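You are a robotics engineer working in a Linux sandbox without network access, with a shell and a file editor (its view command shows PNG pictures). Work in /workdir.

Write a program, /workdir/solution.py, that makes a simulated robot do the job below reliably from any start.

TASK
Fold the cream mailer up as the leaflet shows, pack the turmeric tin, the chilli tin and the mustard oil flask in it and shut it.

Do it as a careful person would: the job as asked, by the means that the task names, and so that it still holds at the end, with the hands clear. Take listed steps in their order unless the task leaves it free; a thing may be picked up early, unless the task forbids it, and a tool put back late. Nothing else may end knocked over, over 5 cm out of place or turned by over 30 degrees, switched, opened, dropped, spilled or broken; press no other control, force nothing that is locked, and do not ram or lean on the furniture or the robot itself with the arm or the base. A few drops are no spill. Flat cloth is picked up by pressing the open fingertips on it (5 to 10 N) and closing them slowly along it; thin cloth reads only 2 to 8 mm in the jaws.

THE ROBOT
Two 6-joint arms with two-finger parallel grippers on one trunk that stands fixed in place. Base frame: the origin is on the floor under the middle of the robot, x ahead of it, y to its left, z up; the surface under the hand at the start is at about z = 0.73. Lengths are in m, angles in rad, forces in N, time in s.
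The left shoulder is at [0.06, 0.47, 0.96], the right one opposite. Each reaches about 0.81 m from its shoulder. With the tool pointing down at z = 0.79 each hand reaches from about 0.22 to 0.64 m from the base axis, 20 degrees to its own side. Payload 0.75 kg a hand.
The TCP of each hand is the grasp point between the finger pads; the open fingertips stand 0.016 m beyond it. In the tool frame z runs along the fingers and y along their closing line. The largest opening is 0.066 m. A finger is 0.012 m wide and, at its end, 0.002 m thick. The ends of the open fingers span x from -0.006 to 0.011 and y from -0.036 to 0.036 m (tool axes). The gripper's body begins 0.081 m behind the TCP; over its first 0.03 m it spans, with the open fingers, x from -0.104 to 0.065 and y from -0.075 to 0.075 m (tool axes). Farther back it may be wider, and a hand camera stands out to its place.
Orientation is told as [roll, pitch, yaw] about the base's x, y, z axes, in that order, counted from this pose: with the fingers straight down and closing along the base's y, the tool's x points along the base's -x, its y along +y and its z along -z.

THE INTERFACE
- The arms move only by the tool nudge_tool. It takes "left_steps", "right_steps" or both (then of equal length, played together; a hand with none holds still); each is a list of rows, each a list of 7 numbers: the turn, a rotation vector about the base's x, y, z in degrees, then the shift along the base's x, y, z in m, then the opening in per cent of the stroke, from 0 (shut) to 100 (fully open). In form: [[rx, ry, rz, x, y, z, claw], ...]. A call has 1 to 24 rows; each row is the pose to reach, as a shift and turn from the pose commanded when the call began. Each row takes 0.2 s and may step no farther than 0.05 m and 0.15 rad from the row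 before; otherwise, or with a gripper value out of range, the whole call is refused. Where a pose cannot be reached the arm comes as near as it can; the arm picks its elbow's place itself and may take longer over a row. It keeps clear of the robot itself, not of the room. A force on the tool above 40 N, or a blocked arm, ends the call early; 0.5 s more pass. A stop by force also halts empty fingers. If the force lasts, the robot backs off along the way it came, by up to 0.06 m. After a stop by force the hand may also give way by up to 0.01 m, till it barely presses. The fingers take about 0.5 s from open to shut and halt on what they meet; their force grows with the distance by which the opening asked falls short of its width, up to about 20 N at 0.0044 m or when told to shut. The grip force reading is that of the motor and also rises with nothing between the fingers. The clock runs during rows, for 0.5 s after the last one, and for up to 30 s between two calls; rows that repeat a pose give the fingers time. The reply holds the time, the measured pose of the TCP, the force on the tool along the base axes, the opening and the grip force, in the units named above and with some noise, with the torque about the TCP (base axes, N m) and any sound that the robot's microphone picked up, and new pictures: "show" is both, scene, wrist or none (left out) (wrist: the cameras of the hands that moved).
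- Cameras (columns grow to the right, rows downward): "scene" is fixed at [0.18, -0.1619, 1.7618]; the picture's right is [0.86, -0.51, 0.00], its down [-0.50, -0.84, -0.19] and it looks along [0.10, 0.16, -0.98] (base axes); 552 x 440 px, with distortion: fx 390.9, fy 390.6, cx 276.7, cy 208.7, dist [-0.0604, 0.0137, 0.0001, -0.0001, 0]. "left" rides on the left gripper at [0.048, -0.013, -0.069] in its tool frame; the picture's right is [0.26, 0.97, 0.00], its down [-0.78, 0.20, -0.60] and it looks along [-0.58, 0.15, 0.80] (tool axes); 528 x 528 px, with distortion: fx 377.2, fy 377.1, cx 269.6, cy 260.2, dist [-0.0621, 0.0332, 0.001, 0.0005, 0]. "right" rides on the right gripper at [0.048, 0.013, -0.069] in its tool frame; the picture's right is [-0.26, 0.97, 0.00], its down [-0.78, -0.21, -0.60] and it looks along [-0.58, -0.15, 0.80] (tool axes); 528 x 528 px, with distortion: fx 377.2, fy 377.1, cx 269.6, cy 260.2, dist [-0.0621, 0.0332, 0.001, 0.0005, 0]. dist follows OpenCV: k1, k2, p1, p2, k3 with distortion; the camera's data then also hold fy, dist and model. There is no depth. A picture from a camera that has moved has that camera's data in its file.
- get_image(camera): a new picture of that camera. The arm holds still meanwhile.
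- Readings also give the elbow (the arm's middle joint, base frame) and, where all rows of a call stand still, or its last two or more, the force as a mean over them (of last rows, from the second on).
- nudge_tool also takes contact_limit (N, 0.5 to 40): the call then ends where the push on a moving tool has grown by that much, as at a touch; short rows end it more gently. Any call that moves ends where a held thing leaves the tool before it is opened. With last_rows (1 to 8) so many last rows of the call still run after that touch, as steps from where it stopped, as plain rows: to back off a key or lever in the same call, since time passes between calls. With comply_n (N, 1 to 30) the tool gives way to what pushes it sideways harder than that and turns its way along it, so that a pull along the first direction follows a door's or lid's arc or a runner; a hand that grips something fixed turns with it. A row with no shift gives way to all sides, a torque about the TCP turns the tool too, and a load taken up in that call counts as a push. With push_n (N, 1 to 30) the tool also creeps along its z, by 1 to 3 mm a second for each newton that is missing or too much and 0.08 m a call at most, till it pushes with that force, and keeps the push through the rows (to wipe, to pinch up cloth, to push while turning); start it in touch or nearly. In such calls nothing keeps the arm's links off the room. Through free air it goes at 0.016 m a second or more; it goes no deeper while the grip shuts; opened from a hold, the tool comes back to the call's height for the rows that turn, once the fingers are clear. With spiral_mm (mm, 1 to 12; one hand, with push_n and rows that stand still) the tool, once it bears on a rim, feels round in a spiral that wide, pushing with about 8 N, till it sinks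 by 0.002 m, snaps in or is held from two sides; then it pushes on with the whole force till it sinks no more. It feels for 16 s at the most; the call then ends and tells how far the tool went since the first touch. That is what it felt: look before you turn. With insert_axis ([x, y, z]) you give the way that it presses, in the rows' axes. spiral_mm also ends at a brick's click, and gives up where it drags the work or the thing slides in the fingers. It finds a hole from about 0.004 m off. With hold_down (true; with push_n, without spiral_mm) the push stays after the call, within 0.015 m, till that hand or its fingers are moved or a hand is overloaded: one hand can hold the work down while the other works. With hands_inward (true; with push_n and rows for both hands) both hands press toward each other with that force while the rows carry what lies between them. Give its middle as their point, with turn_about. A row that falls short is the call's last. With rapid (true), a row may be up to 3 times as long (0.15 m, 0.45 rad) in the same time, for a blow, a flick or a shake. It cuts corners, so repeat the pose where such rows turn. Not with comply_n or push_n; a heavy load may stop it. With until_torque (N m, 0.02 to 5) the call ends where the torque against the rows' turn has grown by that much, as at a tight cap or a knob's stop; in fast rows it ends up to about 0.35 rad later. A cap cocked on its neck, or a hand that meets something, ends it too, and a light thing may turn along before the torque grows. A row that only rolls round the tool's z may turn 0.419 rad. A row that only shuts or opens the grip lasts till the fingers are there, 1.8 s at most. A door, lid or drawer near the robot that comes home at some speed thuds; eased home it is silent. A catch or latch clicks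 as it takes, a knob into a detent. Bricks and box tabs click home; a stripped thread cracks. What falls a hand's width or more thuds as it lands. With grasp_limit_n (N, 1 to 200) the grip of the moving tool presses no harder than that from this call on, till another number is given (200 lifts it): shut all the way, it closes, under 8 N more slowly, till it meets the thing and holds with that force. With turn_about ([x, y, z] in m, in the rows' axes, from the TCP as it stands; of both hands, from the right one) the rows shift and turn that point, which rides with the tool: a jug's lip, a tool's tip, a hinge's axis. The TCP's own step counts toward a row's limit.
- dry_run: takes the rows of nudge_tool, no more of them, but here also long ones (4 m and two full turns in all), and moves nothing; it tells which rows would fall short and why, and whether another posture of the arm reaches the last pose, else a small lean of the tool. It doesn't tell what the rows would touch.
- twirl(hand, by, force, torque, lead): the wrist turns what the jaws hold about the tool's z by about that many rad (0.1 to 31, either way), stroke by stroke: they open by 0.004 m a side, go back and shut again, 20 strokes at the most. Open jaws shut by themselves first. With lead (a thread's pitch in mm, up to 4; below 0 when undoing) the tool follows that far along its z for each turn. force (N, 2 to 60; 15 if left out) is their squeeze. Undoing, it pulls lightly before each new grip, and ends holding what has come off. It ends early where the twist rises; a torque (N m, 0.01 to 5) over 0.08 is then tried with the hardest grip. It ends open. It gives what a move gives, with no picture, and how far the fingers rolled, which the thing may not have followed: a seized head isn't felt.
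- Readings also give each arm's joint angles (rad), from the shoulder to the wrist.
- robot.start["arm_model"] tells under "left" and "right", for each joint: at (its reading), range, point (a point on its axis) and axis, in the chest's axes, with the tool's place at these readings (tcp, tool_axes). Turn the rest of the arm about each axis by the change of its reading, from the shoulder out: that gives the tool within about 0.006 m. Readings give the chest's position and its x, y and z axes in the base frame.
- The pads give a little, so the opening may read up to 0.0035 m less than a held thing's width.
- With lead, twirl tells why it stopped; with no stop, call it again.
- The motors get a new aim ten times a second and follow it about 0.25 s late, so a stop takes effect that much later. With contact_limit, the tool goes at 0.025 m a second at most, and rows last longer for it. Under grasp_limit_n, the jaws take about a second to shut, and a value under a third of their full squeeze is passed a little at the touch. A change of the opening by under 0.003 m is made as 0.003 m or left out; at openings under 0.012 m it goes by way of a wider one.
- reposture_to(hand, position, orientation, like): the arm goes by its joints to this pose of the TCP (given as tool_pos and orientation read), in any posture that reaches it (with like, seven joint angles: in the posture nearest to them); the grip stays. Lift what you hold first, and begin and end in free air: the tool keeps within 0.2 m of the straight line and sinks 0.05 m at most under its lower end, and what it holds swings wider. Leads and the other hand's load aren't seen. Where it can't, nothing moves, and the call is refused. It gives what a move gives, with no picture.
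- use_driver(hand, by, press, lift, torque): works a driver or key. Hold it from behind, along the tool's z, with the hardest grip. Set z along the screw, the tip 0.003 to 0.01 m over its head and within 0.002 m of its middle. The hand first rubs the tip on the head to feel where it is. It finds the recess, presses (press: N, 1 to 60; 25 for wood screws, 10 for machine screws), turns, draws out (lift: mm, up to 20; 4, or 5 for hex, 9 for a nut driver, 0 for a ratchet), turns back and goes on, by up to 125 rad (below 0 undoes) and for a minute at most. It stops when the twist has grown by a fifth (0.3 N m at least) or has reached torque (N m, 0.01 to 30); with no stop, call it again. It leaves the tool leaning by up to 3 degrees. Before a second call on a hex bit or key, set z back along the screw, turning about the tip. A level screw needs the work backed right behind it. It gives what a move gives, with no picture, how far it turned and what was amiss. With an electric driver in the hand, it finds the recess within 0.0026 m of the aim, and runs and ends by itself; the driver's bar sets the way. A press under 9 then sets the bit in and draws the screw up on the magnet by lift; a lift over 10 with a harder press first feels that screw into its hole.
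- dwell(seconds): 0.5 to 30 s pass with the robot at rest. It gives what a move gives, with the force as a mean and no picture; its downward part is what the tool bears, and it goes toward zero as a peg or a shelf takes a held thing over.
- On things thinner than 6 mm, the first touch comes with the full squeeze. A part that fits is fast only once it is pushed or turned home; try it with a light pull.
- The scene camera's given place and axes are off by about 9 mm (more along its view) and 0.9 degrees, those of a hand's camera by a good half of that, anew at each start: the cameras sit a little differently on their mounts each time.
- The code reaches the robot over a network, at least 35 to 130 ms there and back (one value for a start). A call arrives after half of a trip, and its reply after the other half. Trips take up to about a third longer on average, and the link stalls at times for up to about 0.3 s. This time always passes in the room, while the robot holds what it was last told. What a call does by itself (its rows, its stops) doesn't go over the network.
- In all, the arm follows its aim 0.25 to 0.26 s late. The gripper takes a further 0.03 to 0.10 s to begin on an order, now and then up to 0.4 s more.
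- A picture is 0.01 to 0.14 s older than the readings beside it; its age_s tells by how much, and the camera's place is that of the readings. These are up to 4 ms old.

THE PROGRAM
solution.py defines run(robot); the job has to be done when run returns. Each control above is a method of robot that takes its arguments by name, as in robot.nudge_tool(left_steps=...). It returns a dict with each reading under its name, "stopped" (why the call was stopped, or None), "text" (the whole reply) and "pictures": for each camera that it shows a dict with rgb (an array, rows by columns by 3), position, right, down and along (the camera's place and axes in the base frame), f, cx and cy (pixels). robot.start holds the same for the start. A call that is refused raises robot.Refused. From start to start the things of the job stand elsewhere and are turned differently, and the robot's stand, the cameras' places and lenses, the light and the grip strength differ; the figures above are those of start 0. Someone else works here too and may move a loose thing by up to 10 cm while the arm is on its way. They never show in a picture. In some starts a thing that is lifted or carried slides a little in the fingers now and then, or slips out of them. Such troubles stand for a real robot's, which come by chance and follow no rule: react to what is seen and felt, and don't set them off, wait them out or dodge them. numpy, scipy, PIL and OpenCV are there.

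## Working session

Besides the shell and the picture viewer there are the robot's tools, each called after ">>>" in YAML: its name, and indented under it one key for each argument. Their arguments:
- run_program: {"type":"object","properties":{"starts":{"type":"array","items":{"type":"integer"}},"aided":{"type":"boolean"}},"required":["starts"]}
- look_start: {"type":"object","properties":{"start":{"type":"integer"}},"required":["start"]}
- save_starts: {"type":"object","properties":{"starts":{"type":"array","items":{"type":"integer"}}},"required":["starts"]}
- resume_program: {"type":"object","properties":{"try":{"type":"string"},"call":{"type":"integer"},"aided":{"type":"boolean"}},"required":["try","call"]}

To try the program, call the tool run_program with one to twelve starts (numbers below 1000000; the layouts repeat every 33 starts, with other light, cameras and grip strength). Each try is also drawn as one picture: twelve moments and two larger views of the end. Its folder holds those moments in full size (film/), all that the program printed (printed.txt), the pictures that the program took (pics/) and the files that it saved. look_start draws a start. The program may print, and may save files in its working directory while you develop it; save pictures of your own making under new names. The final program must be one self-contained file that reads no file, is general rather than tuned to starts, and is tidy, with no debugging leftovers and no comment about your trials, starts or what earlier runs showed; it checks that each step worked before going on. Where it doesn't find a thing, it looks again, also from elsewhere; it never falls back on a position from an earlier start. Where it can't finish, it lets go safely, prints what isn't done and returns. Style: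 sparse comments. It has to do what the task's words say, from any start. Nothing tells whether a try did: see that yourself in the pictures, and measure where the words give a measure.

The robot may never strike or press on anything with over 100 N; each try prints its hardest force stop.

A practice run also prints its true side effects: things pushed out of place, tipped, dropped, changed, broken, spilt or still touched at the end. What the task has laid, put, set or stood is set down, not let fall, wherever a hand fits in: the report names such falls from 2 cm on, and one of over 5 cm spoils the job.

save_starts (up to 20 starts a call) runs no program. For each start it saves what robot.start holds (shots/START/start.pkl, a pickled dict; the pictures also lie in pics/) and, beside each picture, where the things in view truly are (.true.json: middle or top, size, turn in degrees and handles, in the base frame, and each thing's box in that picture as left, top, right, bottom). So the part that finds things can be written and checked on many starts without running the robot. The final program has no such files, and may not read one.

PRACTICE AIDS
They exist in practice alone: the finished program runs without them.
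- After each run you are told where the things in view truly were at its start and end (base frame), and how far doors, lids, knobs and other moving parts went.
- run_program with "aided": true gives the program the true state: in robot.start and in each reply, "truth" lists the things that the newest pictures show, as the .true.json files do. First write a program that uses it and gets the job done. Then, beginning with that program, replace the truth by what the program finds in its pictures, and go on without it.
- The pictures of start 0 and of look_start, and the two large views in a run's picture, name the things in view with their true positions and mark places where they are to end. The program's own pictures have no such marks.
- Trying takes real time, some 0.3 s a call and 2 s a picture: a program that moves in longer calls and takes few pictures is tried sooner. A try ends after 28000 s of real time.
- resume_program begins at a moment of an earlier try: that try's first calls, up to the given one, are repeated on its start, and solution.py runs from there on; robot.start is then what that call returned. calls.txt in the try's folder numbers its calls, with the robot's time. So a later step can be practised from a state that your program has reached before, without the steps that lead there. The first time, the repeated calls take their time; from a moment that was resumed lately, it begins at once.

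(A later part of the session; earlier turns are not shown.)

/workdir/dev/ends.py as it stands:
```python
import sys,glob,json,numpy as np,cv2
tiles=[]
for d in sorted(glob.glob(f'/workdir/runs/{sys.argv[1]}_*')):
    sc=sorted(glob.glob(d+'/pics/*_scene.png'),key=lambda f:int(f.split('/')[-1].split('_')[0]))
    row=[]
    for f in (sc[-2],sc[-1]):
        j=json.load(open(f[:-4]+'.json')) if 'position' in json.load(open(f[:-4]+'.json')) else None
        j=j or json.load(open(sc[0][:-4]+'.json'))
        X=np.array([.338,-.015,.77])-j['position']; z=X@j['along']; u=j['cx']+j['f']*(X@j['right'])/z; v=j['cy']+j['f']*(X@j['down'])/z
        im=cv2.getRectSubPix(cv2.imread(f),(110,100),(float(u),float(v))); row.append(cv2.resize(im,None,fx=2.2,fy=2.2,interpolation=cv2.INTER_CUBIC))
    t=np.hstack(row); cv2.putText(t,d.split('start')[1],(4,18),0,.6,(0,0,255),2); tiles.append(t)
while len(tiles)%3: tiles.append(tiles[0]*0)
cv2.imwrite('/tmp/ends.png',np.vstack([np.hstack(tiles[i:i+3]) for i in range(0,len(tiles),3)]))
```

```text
truly, parts that move: cream mailer right back ear turns from 90 (shut) to 0 (open) degrees: 0 at the start, -0.8 to 166.1 on the way, 89.5 at the end; cream mailer right lid wing turns from 90 (shut) to 0 (open) degrees: 0 at the start, -8.4 to 165 on the way, 92.2 at the end; cream mailer back wall turns from 90 (shut) to 0 (open) degrees: -0 at the start, -0 to 143.2 on the way, 91.4 at the end; cream mailer right outer wall turns from 90 (shut) to 0 (open) degrees: 0 at the start, -0.1 to 90.6 on the way, 89.5 at the end; cream mailer left lid wing turns from 90 (shut) to 0 (open) degrees: 0 at the start, 0 to 165.2 on the way, 92.2 at the end; cream mailer right wall top turns from 90 (shut) to 0 (open) degrees: -0 at the start, -0 to 97.9 on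 the way, 96.1 at the end; cream mailer lid turns from 90 (shut) to 0 (open) degrees: -0 at the start, -2.8 to 90.9 on the way, 90.6 at the end; cream mailer left back ear turns from 90 (shut) to 0 (open) degrees: 0 at the start, -6.7 to 165.7 on the way, 89.5 at the end
The mailer is folded, packed and shut.

start 61239: the program ran to its end; ended at 793 s after 309 calls; force stops 0; side effects: none; picture: runs/095_start61239/film.png
truly, at the start (base frame, m): cream mailer middle [0.398, -0.02, 0.743], turned -90.0 degrees; turmeric tin middle [0.389, 0.236, 0.755], turned -136.0 degrees; cream mailer inside top [0.402, -0.02, 0.744], turned -90.0 degrees; chilli tin middle [0.54, 0.188, 0.755], turned -14.0 degrees; mustard oil flask middle [0.464, -0.353, 0.752], turned 121.0 degrees; cream mailer left front ear middle [0.323, 0.09, 0.743], turned to -0.0 degrees (shut 90.0, open 0.0); cream mailer left wall top middle [0.398, 0.125, 0.743], turned to -0.0 degrees (shut 90.0, open 0.0); cream mailer left inner wall middle [0.398, 0.153, 0.743], turned to -0.0 degrees (shut 90.0, open 0.0); cream mailer left outer wall middle [0.398, 0.097, 0.743], turned to 0.0 degrees (shut 90.0, open 0.0); cream mailer right front ear middle [0.323, -0.13, 0.743], turned to -0.0 degrees (shut 90.0, open 0.0); cream mailer front wall middle [0.321, -0.02, 0.743], turned to 0.0 degrees (shut 90.0, open 0.0); cream mailer right outer wall middle [0.398, -0.137, 0.743], turned to 0.0 degrees (shut 90.0, open 0.0); cream mailer left back ear middle [0.473, 0.09, 0.743], turned to 0.0 degrees (shut 90.0, open 0.0); cream mailer right wall top middle [0.398, -0.165, 0.743], turned to -0.0 degrees (shut 90.0, open 0.0); cream mailer right inner wall middle [0.398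, -0.193, 0.743], turned to -0.0 degrees (shut 90.0, open 0.0); cream mailer back wall middle [0.475, -0.02, 0.743], turned to -0.0 degrees (shut 90.0, open 0.0)
truly, at the end (base frame, m): cream mailer left wall top middle [0.333, 0.078, 0.795], turned to 96.7 degrees (shut 90.0, open 0.0); cream mailer right wall top middle [0.336, -0.1, 0.795], turned to 97.0 degrees (shut 90.0, open 0.0); cream mailer left outer wall middle [0.333, 0.08, 0.769], turned to 89.5 degrees (shut 90.0, open 0.0); cream mailer left lid wing middle [0.332, 0.071, 0.774], turned to 92.6 degrees (shut 90.0, open 0.0); cream mailer right outer wall middle [0.336, -0.102, 0.769], turned to 89.5 degrees (shut 90.0, open 0.0); cream mailer right lid wing middle [0.335, -0.093, 0.774], turned to 90.9 degrees (shut 90.0, open 0.0); cream mailer left inner wall middle [0.333, 0.075, 0.769], turned to 82.5 degrees (shut 90.0, open 0.0); cream mailer right inner wall middle [0.336, -0.097, 0.769], turned to 82.2 degrees (shut 90.0, open 0.0); cream mailer lid middle [0.334, -0.011, 0.793], turned to 90.8 degrees (shut 90.0, open 0.0); cream mailer back wall middle [0.385, -0.01, 0.769], turned to 91.5 degrees (shut 90.0, open 0.0); cream mailer front wall middle [0.283, -0.012, 0.769], turned to 89.0 degrees (shut 90.0, open 0.0); cream mailer tuck flap middle [0.285, -0.012, 0.768], turned to 88.8 degrees (shut 90.0, open 0.0); blue styling board middle [0.463, -0.02, 0.736], turned -90.0 degrees
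truly, parts that move: cream mailer left front ear turns from 90 (shut) to 0 (open) degrees: -0 at the start, -27.1 to 160.8 on the way, 89.4 at the end; cream mailer left wall top turns from 90 (shut) to 0 (open) degrees: -0 at the start, -1.4 to 103.3 on the way, 96.7 at the end; cream mailer left inner wall turns from 90 (shut) to 0 (open) degrees: -0 at the start, -0 to 106.7 on the way, 82.5 at the end; cream mailer left outer wall turns from 90 (shut) to 0 (open) degrees: 0 at the start, -1.5 to 90.5 on the way, 89.5 at the end; cream mailer right front ear turns from 90 (shut) to 0 (open) degrees: -0 at the start, -27.1 to 163.8 on the way, 89.4 at the end; cream mailer front wall turns from 90 (shut) to 0 (open) degrees: 0 at the start, 0 to 148.8 on the way, 89 at the end; cream mailer right outer wall turns from 90 (shut) to 0 (open) degrees: 0 at the start, 0 to 90.7 on the way, 89.5 at the end; cream mailer left back ear turns from 90 (shut) to 0 (open) degrees: 0 at the start, -8 to 167.1 on the way, 89.5 at the end
The mailer is folded, packed and shut.
```

```bash
cd /workdir && cp solution.py dev/good_095.py && python3 dev/ends.py 095 && ls && wc -l solution.py
```

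```text
__pycache__
dev
pics
runs
shots
solution.py
start0
1736 solution.py
```

View /tmp/ends.png

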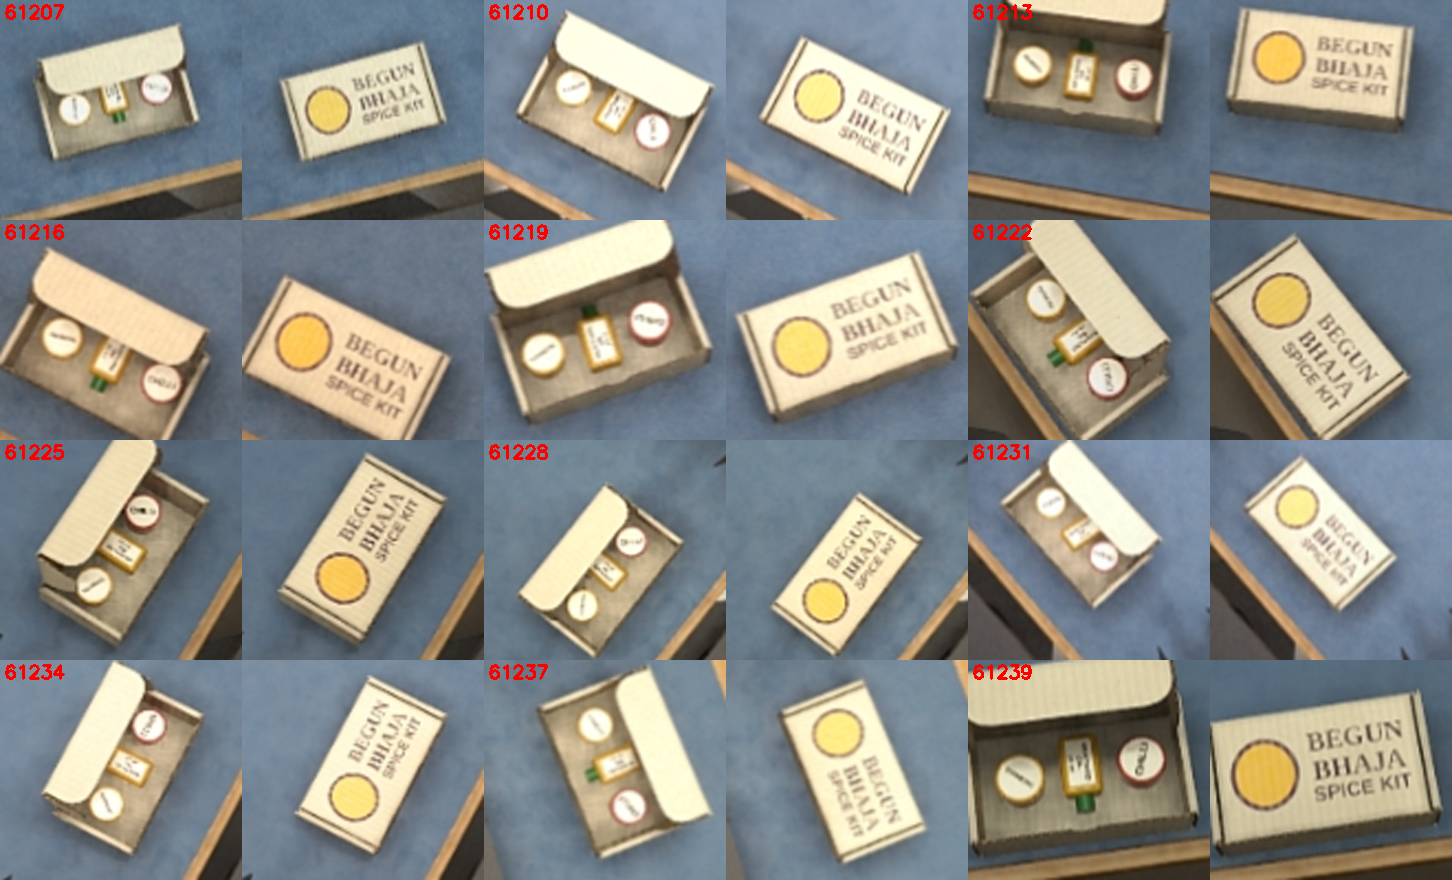

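```bash
cd /workdir && cat dev/ends.py; ls runs | tail -14; cat runs/095_start61222/printed.txt; cat dev/g_lid.py
```

```text
import sys,glob,json,numpy as np,cv2
tiles=[]
for d in sorted(glob.glob(f'/workdir/runs/{sys.argv[1]}_*')):
    sc=sorted(glob.glob(d+'/pics/*_scene.png'),key=lambda f:int(f.split('/')[-1].split('_')[0]))
    row=[]
    for f in (sc[-2],sc[-1]):
        j=json.load(open(f[:-4]+'.json')) if 'position' in json.load(open(f[:-4]+'.json')) else None
        j=j or json.load(open(sc[0][:-4]+'.json'))
        X=np.array([.338,-.015,.77])-j['position']; z=X@j['along']; u=j['cx']+j['f']*(X@j['right'])/z; v=j['cy']+j['f']*(X@j['down'])/z
        im=cv2.getRectSubPix(cv2.imread(f),(110,100),(float(u),float(v))); row.append(cv2.resize(im,None,fx=2.2,fy=2.2,interpolation=cv2.INTER_CUBIC))
    t=np.hstack(row); cv2.putText(t,d.split('start')[1],(4,18),0,.6,(0,0,255),2); tiles.append(t)
while len(tiles)%3: tiles.append(tiles[0]*0)
cv2.imwrite('/tmp/ends.png',np.vstack([np.hstack(tiles[i:i+3]) for i in range(0,len(tiles),3)]))
093_start219
094_start403
095_start61207
095_start61210
095_start61213
095_start61216
095_start61219
095_start61222
095_start61225
095_start61228
095_start61231
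095_start61234
095_start61237
095_start61239
fold the tuck flap: the right hand cannot reach its place
The mailer is folded, packed and shut.


# ---------------------------------------------------------------- packing and shutting

LID = vec(52, 0, 53)
ACROSS = vec(0, 1, 0)
HOVER = 80


def hand_balls(hand, pose):
    """Balls (x, y, z, radius) that fill the hand; the first two are the fingertips."""
    balls = [(3.5, f * (pose.gap / 2 + y), z, r) for y, z, r in ((1, 12, 5), (4, -3, 10), (8, -22, 16), (12, -48, 23)) for f in (1, -1)]
    balls += [(0, y, -82, 27) for y in (-52, -20, 20, 52)] + [(46, -13 * SIDE[hand], -78, 22), (-85, 0, -112, 30), (-50, 0, -118, 22)]
    balls = np.array(balls + [(0, 0, z, 40) for z in (-125, -165, -205)])
    return np.c_[pose.p + balls[:, :3] @ pose.R.T, balls[:, 3]]


def item_balls(item, spot):
    ends = (-15, 15) if item is FLASK else (0,)
    return np.array([(*(spot.centre + along * vec(cos(spot.yaw), sin(spot.yaw))), BOARD_Z + 10, 22) for along in ends])


class Room:
    """What a hand has to keep clear of: the mailer, the other items, the robot's stand and the leaflet."""

    def __init__(self, box, spots, back):
        shape = Shape(box)
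        middles = (shape.corners.min(1) + shape.corners.max(1))[EDGE_PANEL] / 2
        card = np.r_[shape.points[::2], (shape.points + middles)[::3] / 2]
        self.balls = np.vstack([np.c_[card, np.ones(len(card))], *(item_balls(*found) for found in spots.items())])
        self.back = back

    def clearance(self, balls):
        x, z, r = balls[:, 0], balls[:, 2], balls[:, 3]
        apart = np.linalg.norm(balls[:, None, :3] - self.balls[:, :3], axis=2) - self.balls[:, 3]
        stand = np.hypot(np.maximum(x - 180, 0), np.maximum(z - 830, 0))
        leaflet = (self.back - x) * sin(61) + (z - BOARD_Z) * cos(61)
        return (np.minimum(apart.min(1), np.minimum(stand, leaflet)) - r).min()


Grasp = namedtuple('Grasp', 'azimuth tilt via lift')


class Packer(Folder):
    def over(self, point, azimuth, tilt, gap, above=0):
        return at(vec(*point[:2], BOARD_Z + 10 + above), lean(azimuth, tilt, azimuth + 180), gap)

    def route(self, item, spot, grasp, gap, above):
        """Poses from over the item to beside the mailer, while the hand turns square to that."""
        side = SIDE[item.hand]
        points = np.array([spot.centre, *(self.box.point(x, y * side, 0)[:2] for x, y in (*grasp.via, (-15, 225)))])
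        reached = np.cumsum(np.r_[0, np.linalg.norm(np.diff(points, axis=0), axis=1) + 1])
        count = 2 + int(max(reached[-1] / 30, abs(grasp.azimuth) / 15))
        return [self.over([np.interp(u * reached[-1], reached, p) for p in points.T], grasp.azimuth * (1 - u) + self.box.place[2] * u,
                          grasp.tilt * (1 - u) + np.clip(grasp.tilt, 12, 16) * u, gap, above) for u in np.linspace(0, 1, count)]

    def plan(self, item, spot, room):
        """The grasp and route that leave most room with little turn and lean of the hand, and their merit."""
        hand, side, arm = item.hand, SIDE[item.hand], self.bot.arms[item.hand]

        def room_for(poses):
            if any(arm.solve(p.p + 6 * unit(p.p - shoulder(hand)), p.R) is None for p in poses):
                return -1000
            return min(room.clearance(hand_balls(hand, p)) for p in poses)

        bearing = np.arctan2(*(spot.centre - shoulder(hand)[:2])[::-1]) / D
        turns = (side * (spot.yaw - bearing)) % 180 + vec(0, 180) if item is FLASK else np.arange(15, 200, 15)
        options = []
        for azimuth, tilt in itertools.product(bearing + side * turns, (12, 18, 24, 30, 38, 4, -4, -12)):
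            free = room_for([self.over(spot.centre, azimuth, tilt, STROKE, above) for above in (0, 30, HOVER)])
            options.append((min(free, 14) - abs(tilt - 12) / 3 - abs(azimuth) / 40, azimuth, tilt))
        x = self.box.local(hand, vec(*spot.centre, 0))[0]
        plans = []
        for merit, azimuth, tilt in sorted(options)[-5:]:
            for via, lift in itertools.product(((), ((x, 260),), ((x, 300), (0, 300))), (35, 70)):
                grasp = Grasp(azimuth, tilt, via, lift)
                free = min(room_for(self.route(item, spot, grasp, STROKE, HOVER)), room_for(self.route(item, spot, grasp, item.width, lift)))
                plans.append((merit + min(free, 20) - len(via) - lift / 20, grasp))
        return max(plans, key=lambda p: p[0])

    def slot(self, item, tilt, gap, above=0, push=0):
        low = 2 + 10 + item.width / 2 * abs(sin(item.roll))
        pose = self.pose(item.hand, (1.6 * (tilt - 12), item.slot, low + above), (tilt, 0, -180), gap, push=(0, 0, -push))
        return self.about(pose, (0, item.slot * SIDE[item.hand], low + above), vec(1, 0, 0), item.roll * SIDE[item.hand])

    def holds(self, item):
        return abs(self.bot.arms[item.hand].gap - item.width + 1.5) < 4

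    def take(self, item, spot, room):
        """Go down on the item, looking at it on the way, and shut the fingers on it."""
        bot, hand = self.bot, item.hand
        merit, grasp = self.plan(item, spot, room)
        if merit < -25:
            raise Trouble(f'there is no room to take the {item.name}')
        self.go(**{hand: self.route(item, spot, grasp, STROKE, HOVER)[::-1]})
        for above in (HOVER, 35):
            bot.move(80, 1, **{hand: self.over(spot.centre, grasp.azimuth, grasp.tilt, STROKE, above)})
            seen = find_items(bot.look(hand), np.c_[spot.centre - 150, spot.centre + 150]).get(item)
            turned = 0 if seen is None else (seen.yaw - spot.yaw + 90) % 180 - 90
            if seen is None or np.linalg.norm(seen.centre - spot.centre) > 15 or abs(turned) > 12:
                bot.move(120, **{hand: self.route(item, spot, grasp, STROKE, HOVER)})
                raise Trouble(f'the {item.name} is not where it was')
            spot, grasp = seen, grasp._replace(azimuth=grasp.azimuth + turned)
        bot.move(50, 1, **{hand: [self.over(spot.centre, grasp.azimuth, grasp.tilt, STROKE, above) for above in (30, 0)]})
        bot.move(50, 2, **{hand: self.over(spot.centre, grasp.azimuth, grasp.tilt, 0)})
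        if not self.holds(item):
            bot.move(50, 1, **{hand: self.over(spot.centre, grasp.azimuth, grasp.tilt, STROKE)})
            bot.move(120, **{hand: self.route(item, spot, grasp, STROKE, HOVER)})
            raise Trouble(f'the {item.name} is not in the fingers')
        return spot, grasp

    def set_down(self, item, centre, azimuth, tilt, height):
        """Raise the held item to that height over the board, carry it to a place and set it down there."""
        bot, hand = self.bot, item.hand

        def there(gap, above=0):
            return self.over(centre, azimuth, tilt, gap, above)

        now = bot.aimed(hand)
        bot.move(70, holding=True, **{hand: Pose(now.p + UP * max(there(0, height).p[2] - now.p[2], 0), now.R, 0)})
        bot.move(90, holding=True, **{hand: bot.swing(hand, there(0, height))})
        bot.move(50, 2, holding=True, **{hand: [there(0, 8), there(0)._replace(push=-3 * UP)]})
        bot.move(40, 2, **{hand: there(STROKE)})
        bot.move(100, **{hand: there(STROKE, HOVER)})

    def pack(self, item, spot, room):
        bot, hand = self.bot, item.hand
        spot, grasp = self.take(item, spot, room)
        tilt = np.clip(grasp.tilt, 12, 16)
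        beside = self.pose(hand, (-15, 160, 76), (tilt, 0, -180))
        try:
            bot.move(90, holding=True, **{hand: self.route(item, spot, grasp, 0, grasp.lift) + [beside, self.slot(item, tilt, 0, 62)]})
            bot.move(50, 2, holding=True, **{hand: [self.slot(item, tilt, 0, 10), self.slot(item, tilt, 0, 0, 3)]})
        except Trouble:
            if self.holds(item):
                self.set_down(item, spot.centre, grasp.azimuth, grasp.tilt, 66)
            raise
        gap = item.width + 5
        bot.move(40, 2, **{hand: self.slot(item, tilt, gap)})
        bot.move(100, **{hand: [self.slot(item, tilt, gap, 90), self.pose(hand, (-25, 190, 150), (tilt, -10, -180), gap)]})

    def hold_side(self, hand, y, **others):
        """Press both open fingertips on the top of a side wall. Returns the way off it."""
        def on_wall(above=0, out=0, push=0):
            return self.pose(hand, (-23, y + out, 55 + above), (0, -50, 90), 38, push=(0, 0, -push))

        self.go(**{hand: on_wall(70, 30)}, **others)
        for _ in range(3):
            self.bot.move(100, 1, **{hand: on_wall(10)})
            self.bot.move(60, 1, **{hand: [on_wall(), on_wall(push=15)]})
            if self.tip(hand)[2] > 46:
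                return [on_wall(3), on_wall(14, 10), on_wall(70, 30)]
            self.bot.move(60, **{hand: on_wall(20)})
            y -= 4
        raise Trouble('the side wall is not under the fingers')

    def seat_side(self, hand):
        """Press the tab of a rolled side wall all the way into its slot."""
        self.bot.move(80, **{hand: self.hold_side(hand, 78)})

    def on_front(self, hand, gap, above=0, push=0):
        """Astride the front wall; the open hand stands forward, clear of the tuck flap."""
        return self.pose(hand, (-51.4 - max(gap / 2 - 6, 0), 10 + .3 * above, 24 + above), (0, -17, 90), gap, push=(0, 0, -push))

    def hold_front(self, hand, wide, push):
        self.go(**{hand: [self.on_front(hand, wide, above) for above in (110, 45, 0)]})
        self.bot.move(50, 1, **{hand: [self.on_front(hand, gap) for gap in (12, 0, 0)] + [self.on_front(hand, 0, push=push)]})
        if self.tip(hand)[2] > 38 or self.bot.arms[hand].gap > 9:
            raise Trouble('the front wall is not between the fingers')

    def leave_front(self, hand, wide):
        self.bot.move(60, **{hand: [self.on_front(hand, gap) for gap in (0, 14, 14, wide)]})
        self.bot.move(150, **{hand: self.on_front(hand, wide, 110)})

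    def move_tray(self, target):
        """Slide the mailer by its front wall."""
        hand, wide = self.front_hand(), STROKE if self.box.folds['tuck'] > 20 else 24
        self.hold_front(hand, wide, 0)
        self.box.place = target.copy()
        self.bot.move(50, 2, **{hand: self.on_front(hand, 0)})
        self.leave_front(hand, wide)

    def with_lid(self, pose):
        """A pose that is meant for the upright lid, carried along with the lid if that leans."""
        lid = self.box.folds['lid']
        return self.about(pose, LID, ACROSS, -lid) if lid > 6 else pose

    def fold_tuck(self, hand):
        """Pinch the tuck flap from the side and roll it over."""
        bot, other = self.bot, OTHER[hand]

        def grip(fold, gap, back=0):
            pose = self.pose(hand, LID + (0, 52 + back, 118 + .58 * back), (0, -60, 90), gap)
            return self.with_lid(self.about(pose, LID + 100 * UP, ACROSS, -fold))

        rest = max(self.box.folds['tuck'], 0)
        off = self.hold_side(other, 78, **{hand: [grip(0, 40, 90), grip(rest, 40, 70)]})
        bot.move(100, **{hand: grip(rest, 40)})
        bot.move(40, 1, **{hand: grip(rest, 0)})
        bot.move(100, **{hand: [grip(a, 0) for a in np.linspace(rest, 138, 10)[1:]]})
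        bot.wait(6)
        bot.move(120, **{hand: [grip(a, 0) for a in (115, 95, 80)] + [grip(80, 30)] * 2 + [grip(80, 30, 70)]})
        self.go(200, **{hand: [grip(40, 30, 90), grip(0, 30, 90)], other: off})

    def fold_wing(self, hand):
        bot, other = self.bot, OTHER[hand]

        def behind(x, y, gap, push=(0, 0), away=0):
            return self.with_lid(self.pose(hand, vec(x, y, 95) + away * vec(0, 55, 35), (0, -59, -90), gap, -1, (*push, 0)))

        arc = ((62, 113, 64), (33, 112, 64, (-2, -1)), (17, 99, 64, (-1.5, -2.5)), (17, 81, 64, (0, -3)), (23, 68, 64, (0, -2)),
               (33, 61, 58), (46, 61, 9))
        self.hold_front(other, STROKE, 10)
        self.go(200, **{hand: [behind(75, 113, 64, away=1), behind(75, 113, 64)]})
        bot.move(60, **{hand: [behind(*a) for a in arc]})
        bot.wait(2)
        bot.move(120, **{hand: [behind(x, y, 55 - x) for x, y in ((33, 61), (27, 69), (22, 86))]
                         + [behind(22, 103, 40), behind(22, 103, 40, away=1)]})
        self.leave_front(other, STROKE)

    def on_lid(self, hand, fold, r, tilt=0, gap=STROKE, above=0, press=0):
        """The rear fingertip on the lid, r from its crease, with the push that bends the lid that far."""
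        spring = 0 if above else np.clip((fold - self.box.folds['lid']) / 15, 0, 1.5)
        tip = LID + ry(-fold) @ vec(1 + above, -25, r)
        return self.pose(hand, tip, (tilt, -18, -90), gap, 1, ry(-fold) @ vec(-spring - press, 0, 0))

    def astride(self, hand, fold, tuck, down):
        """One fingertip on the lid and the other so far down the tuck flap, which they hold at its angle."""
        line = ry(-fold) @ (vec(1, 0, 71) - vec(0, 0, 100) - ry(-tuck) @ vec(1, 0, down))
        return self.on_lid(hand, fold, 71, np.arctan2(line[2], line[0]) / D, np.linalg.norm(line))

    def shut(self, hand):
        """Lower the lid, and keep the tuck flap bent in until its edge is well behind the front wall."""
        bot, other = self.bot, OTHER[hand]
        rest = np.clip(self.box.folds['tuck'], 55, 85)
        low = np.interp(rest, (60, 76), (56, 52))
        arc = [(a, 84) for a in np.linspace(np.clip(self.box.folds['lid'], 0, low - 4), low - 3, 6)]
        start = self.on_lid(hand, *arc[0], above=7)
        off = self.hold_side(other, 85.5, **{hand: [start._replace(p=start.p + 96 * UP), start]})
        bot.move(50, 1, **{hand: [self.on_lid(hand, *a) for a in (*arc, (low, 71))]})
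        bot.move(40, 1, **{hand: [self.astride(hand, low, tuck, 29) for tuck in (rest + 4, 102)]})
        bot.move(80, **{other: off})
        bot.move(40, 1, **{hand: [self.astride(hand, low, tuck, 29) for tuck in (116, 130)]})
        bot.move(40, 1, **{hand: [self.astride(hand, *a) for a in ((63, 130, 29), (71, 125, 25), (77, 118, 19))]})
        bot.move(60, **{hand: self.on_lid(hand, 81, 71)})
        bot.move(40, 3, **{hand: [self.on_lid(hand, 90, 71, press=press) for press in (1, 10)]})
        bot.move(80, **{hand: [self.on_lid(hand, 90, 71, above=above) for above in (1, 90)]})
```

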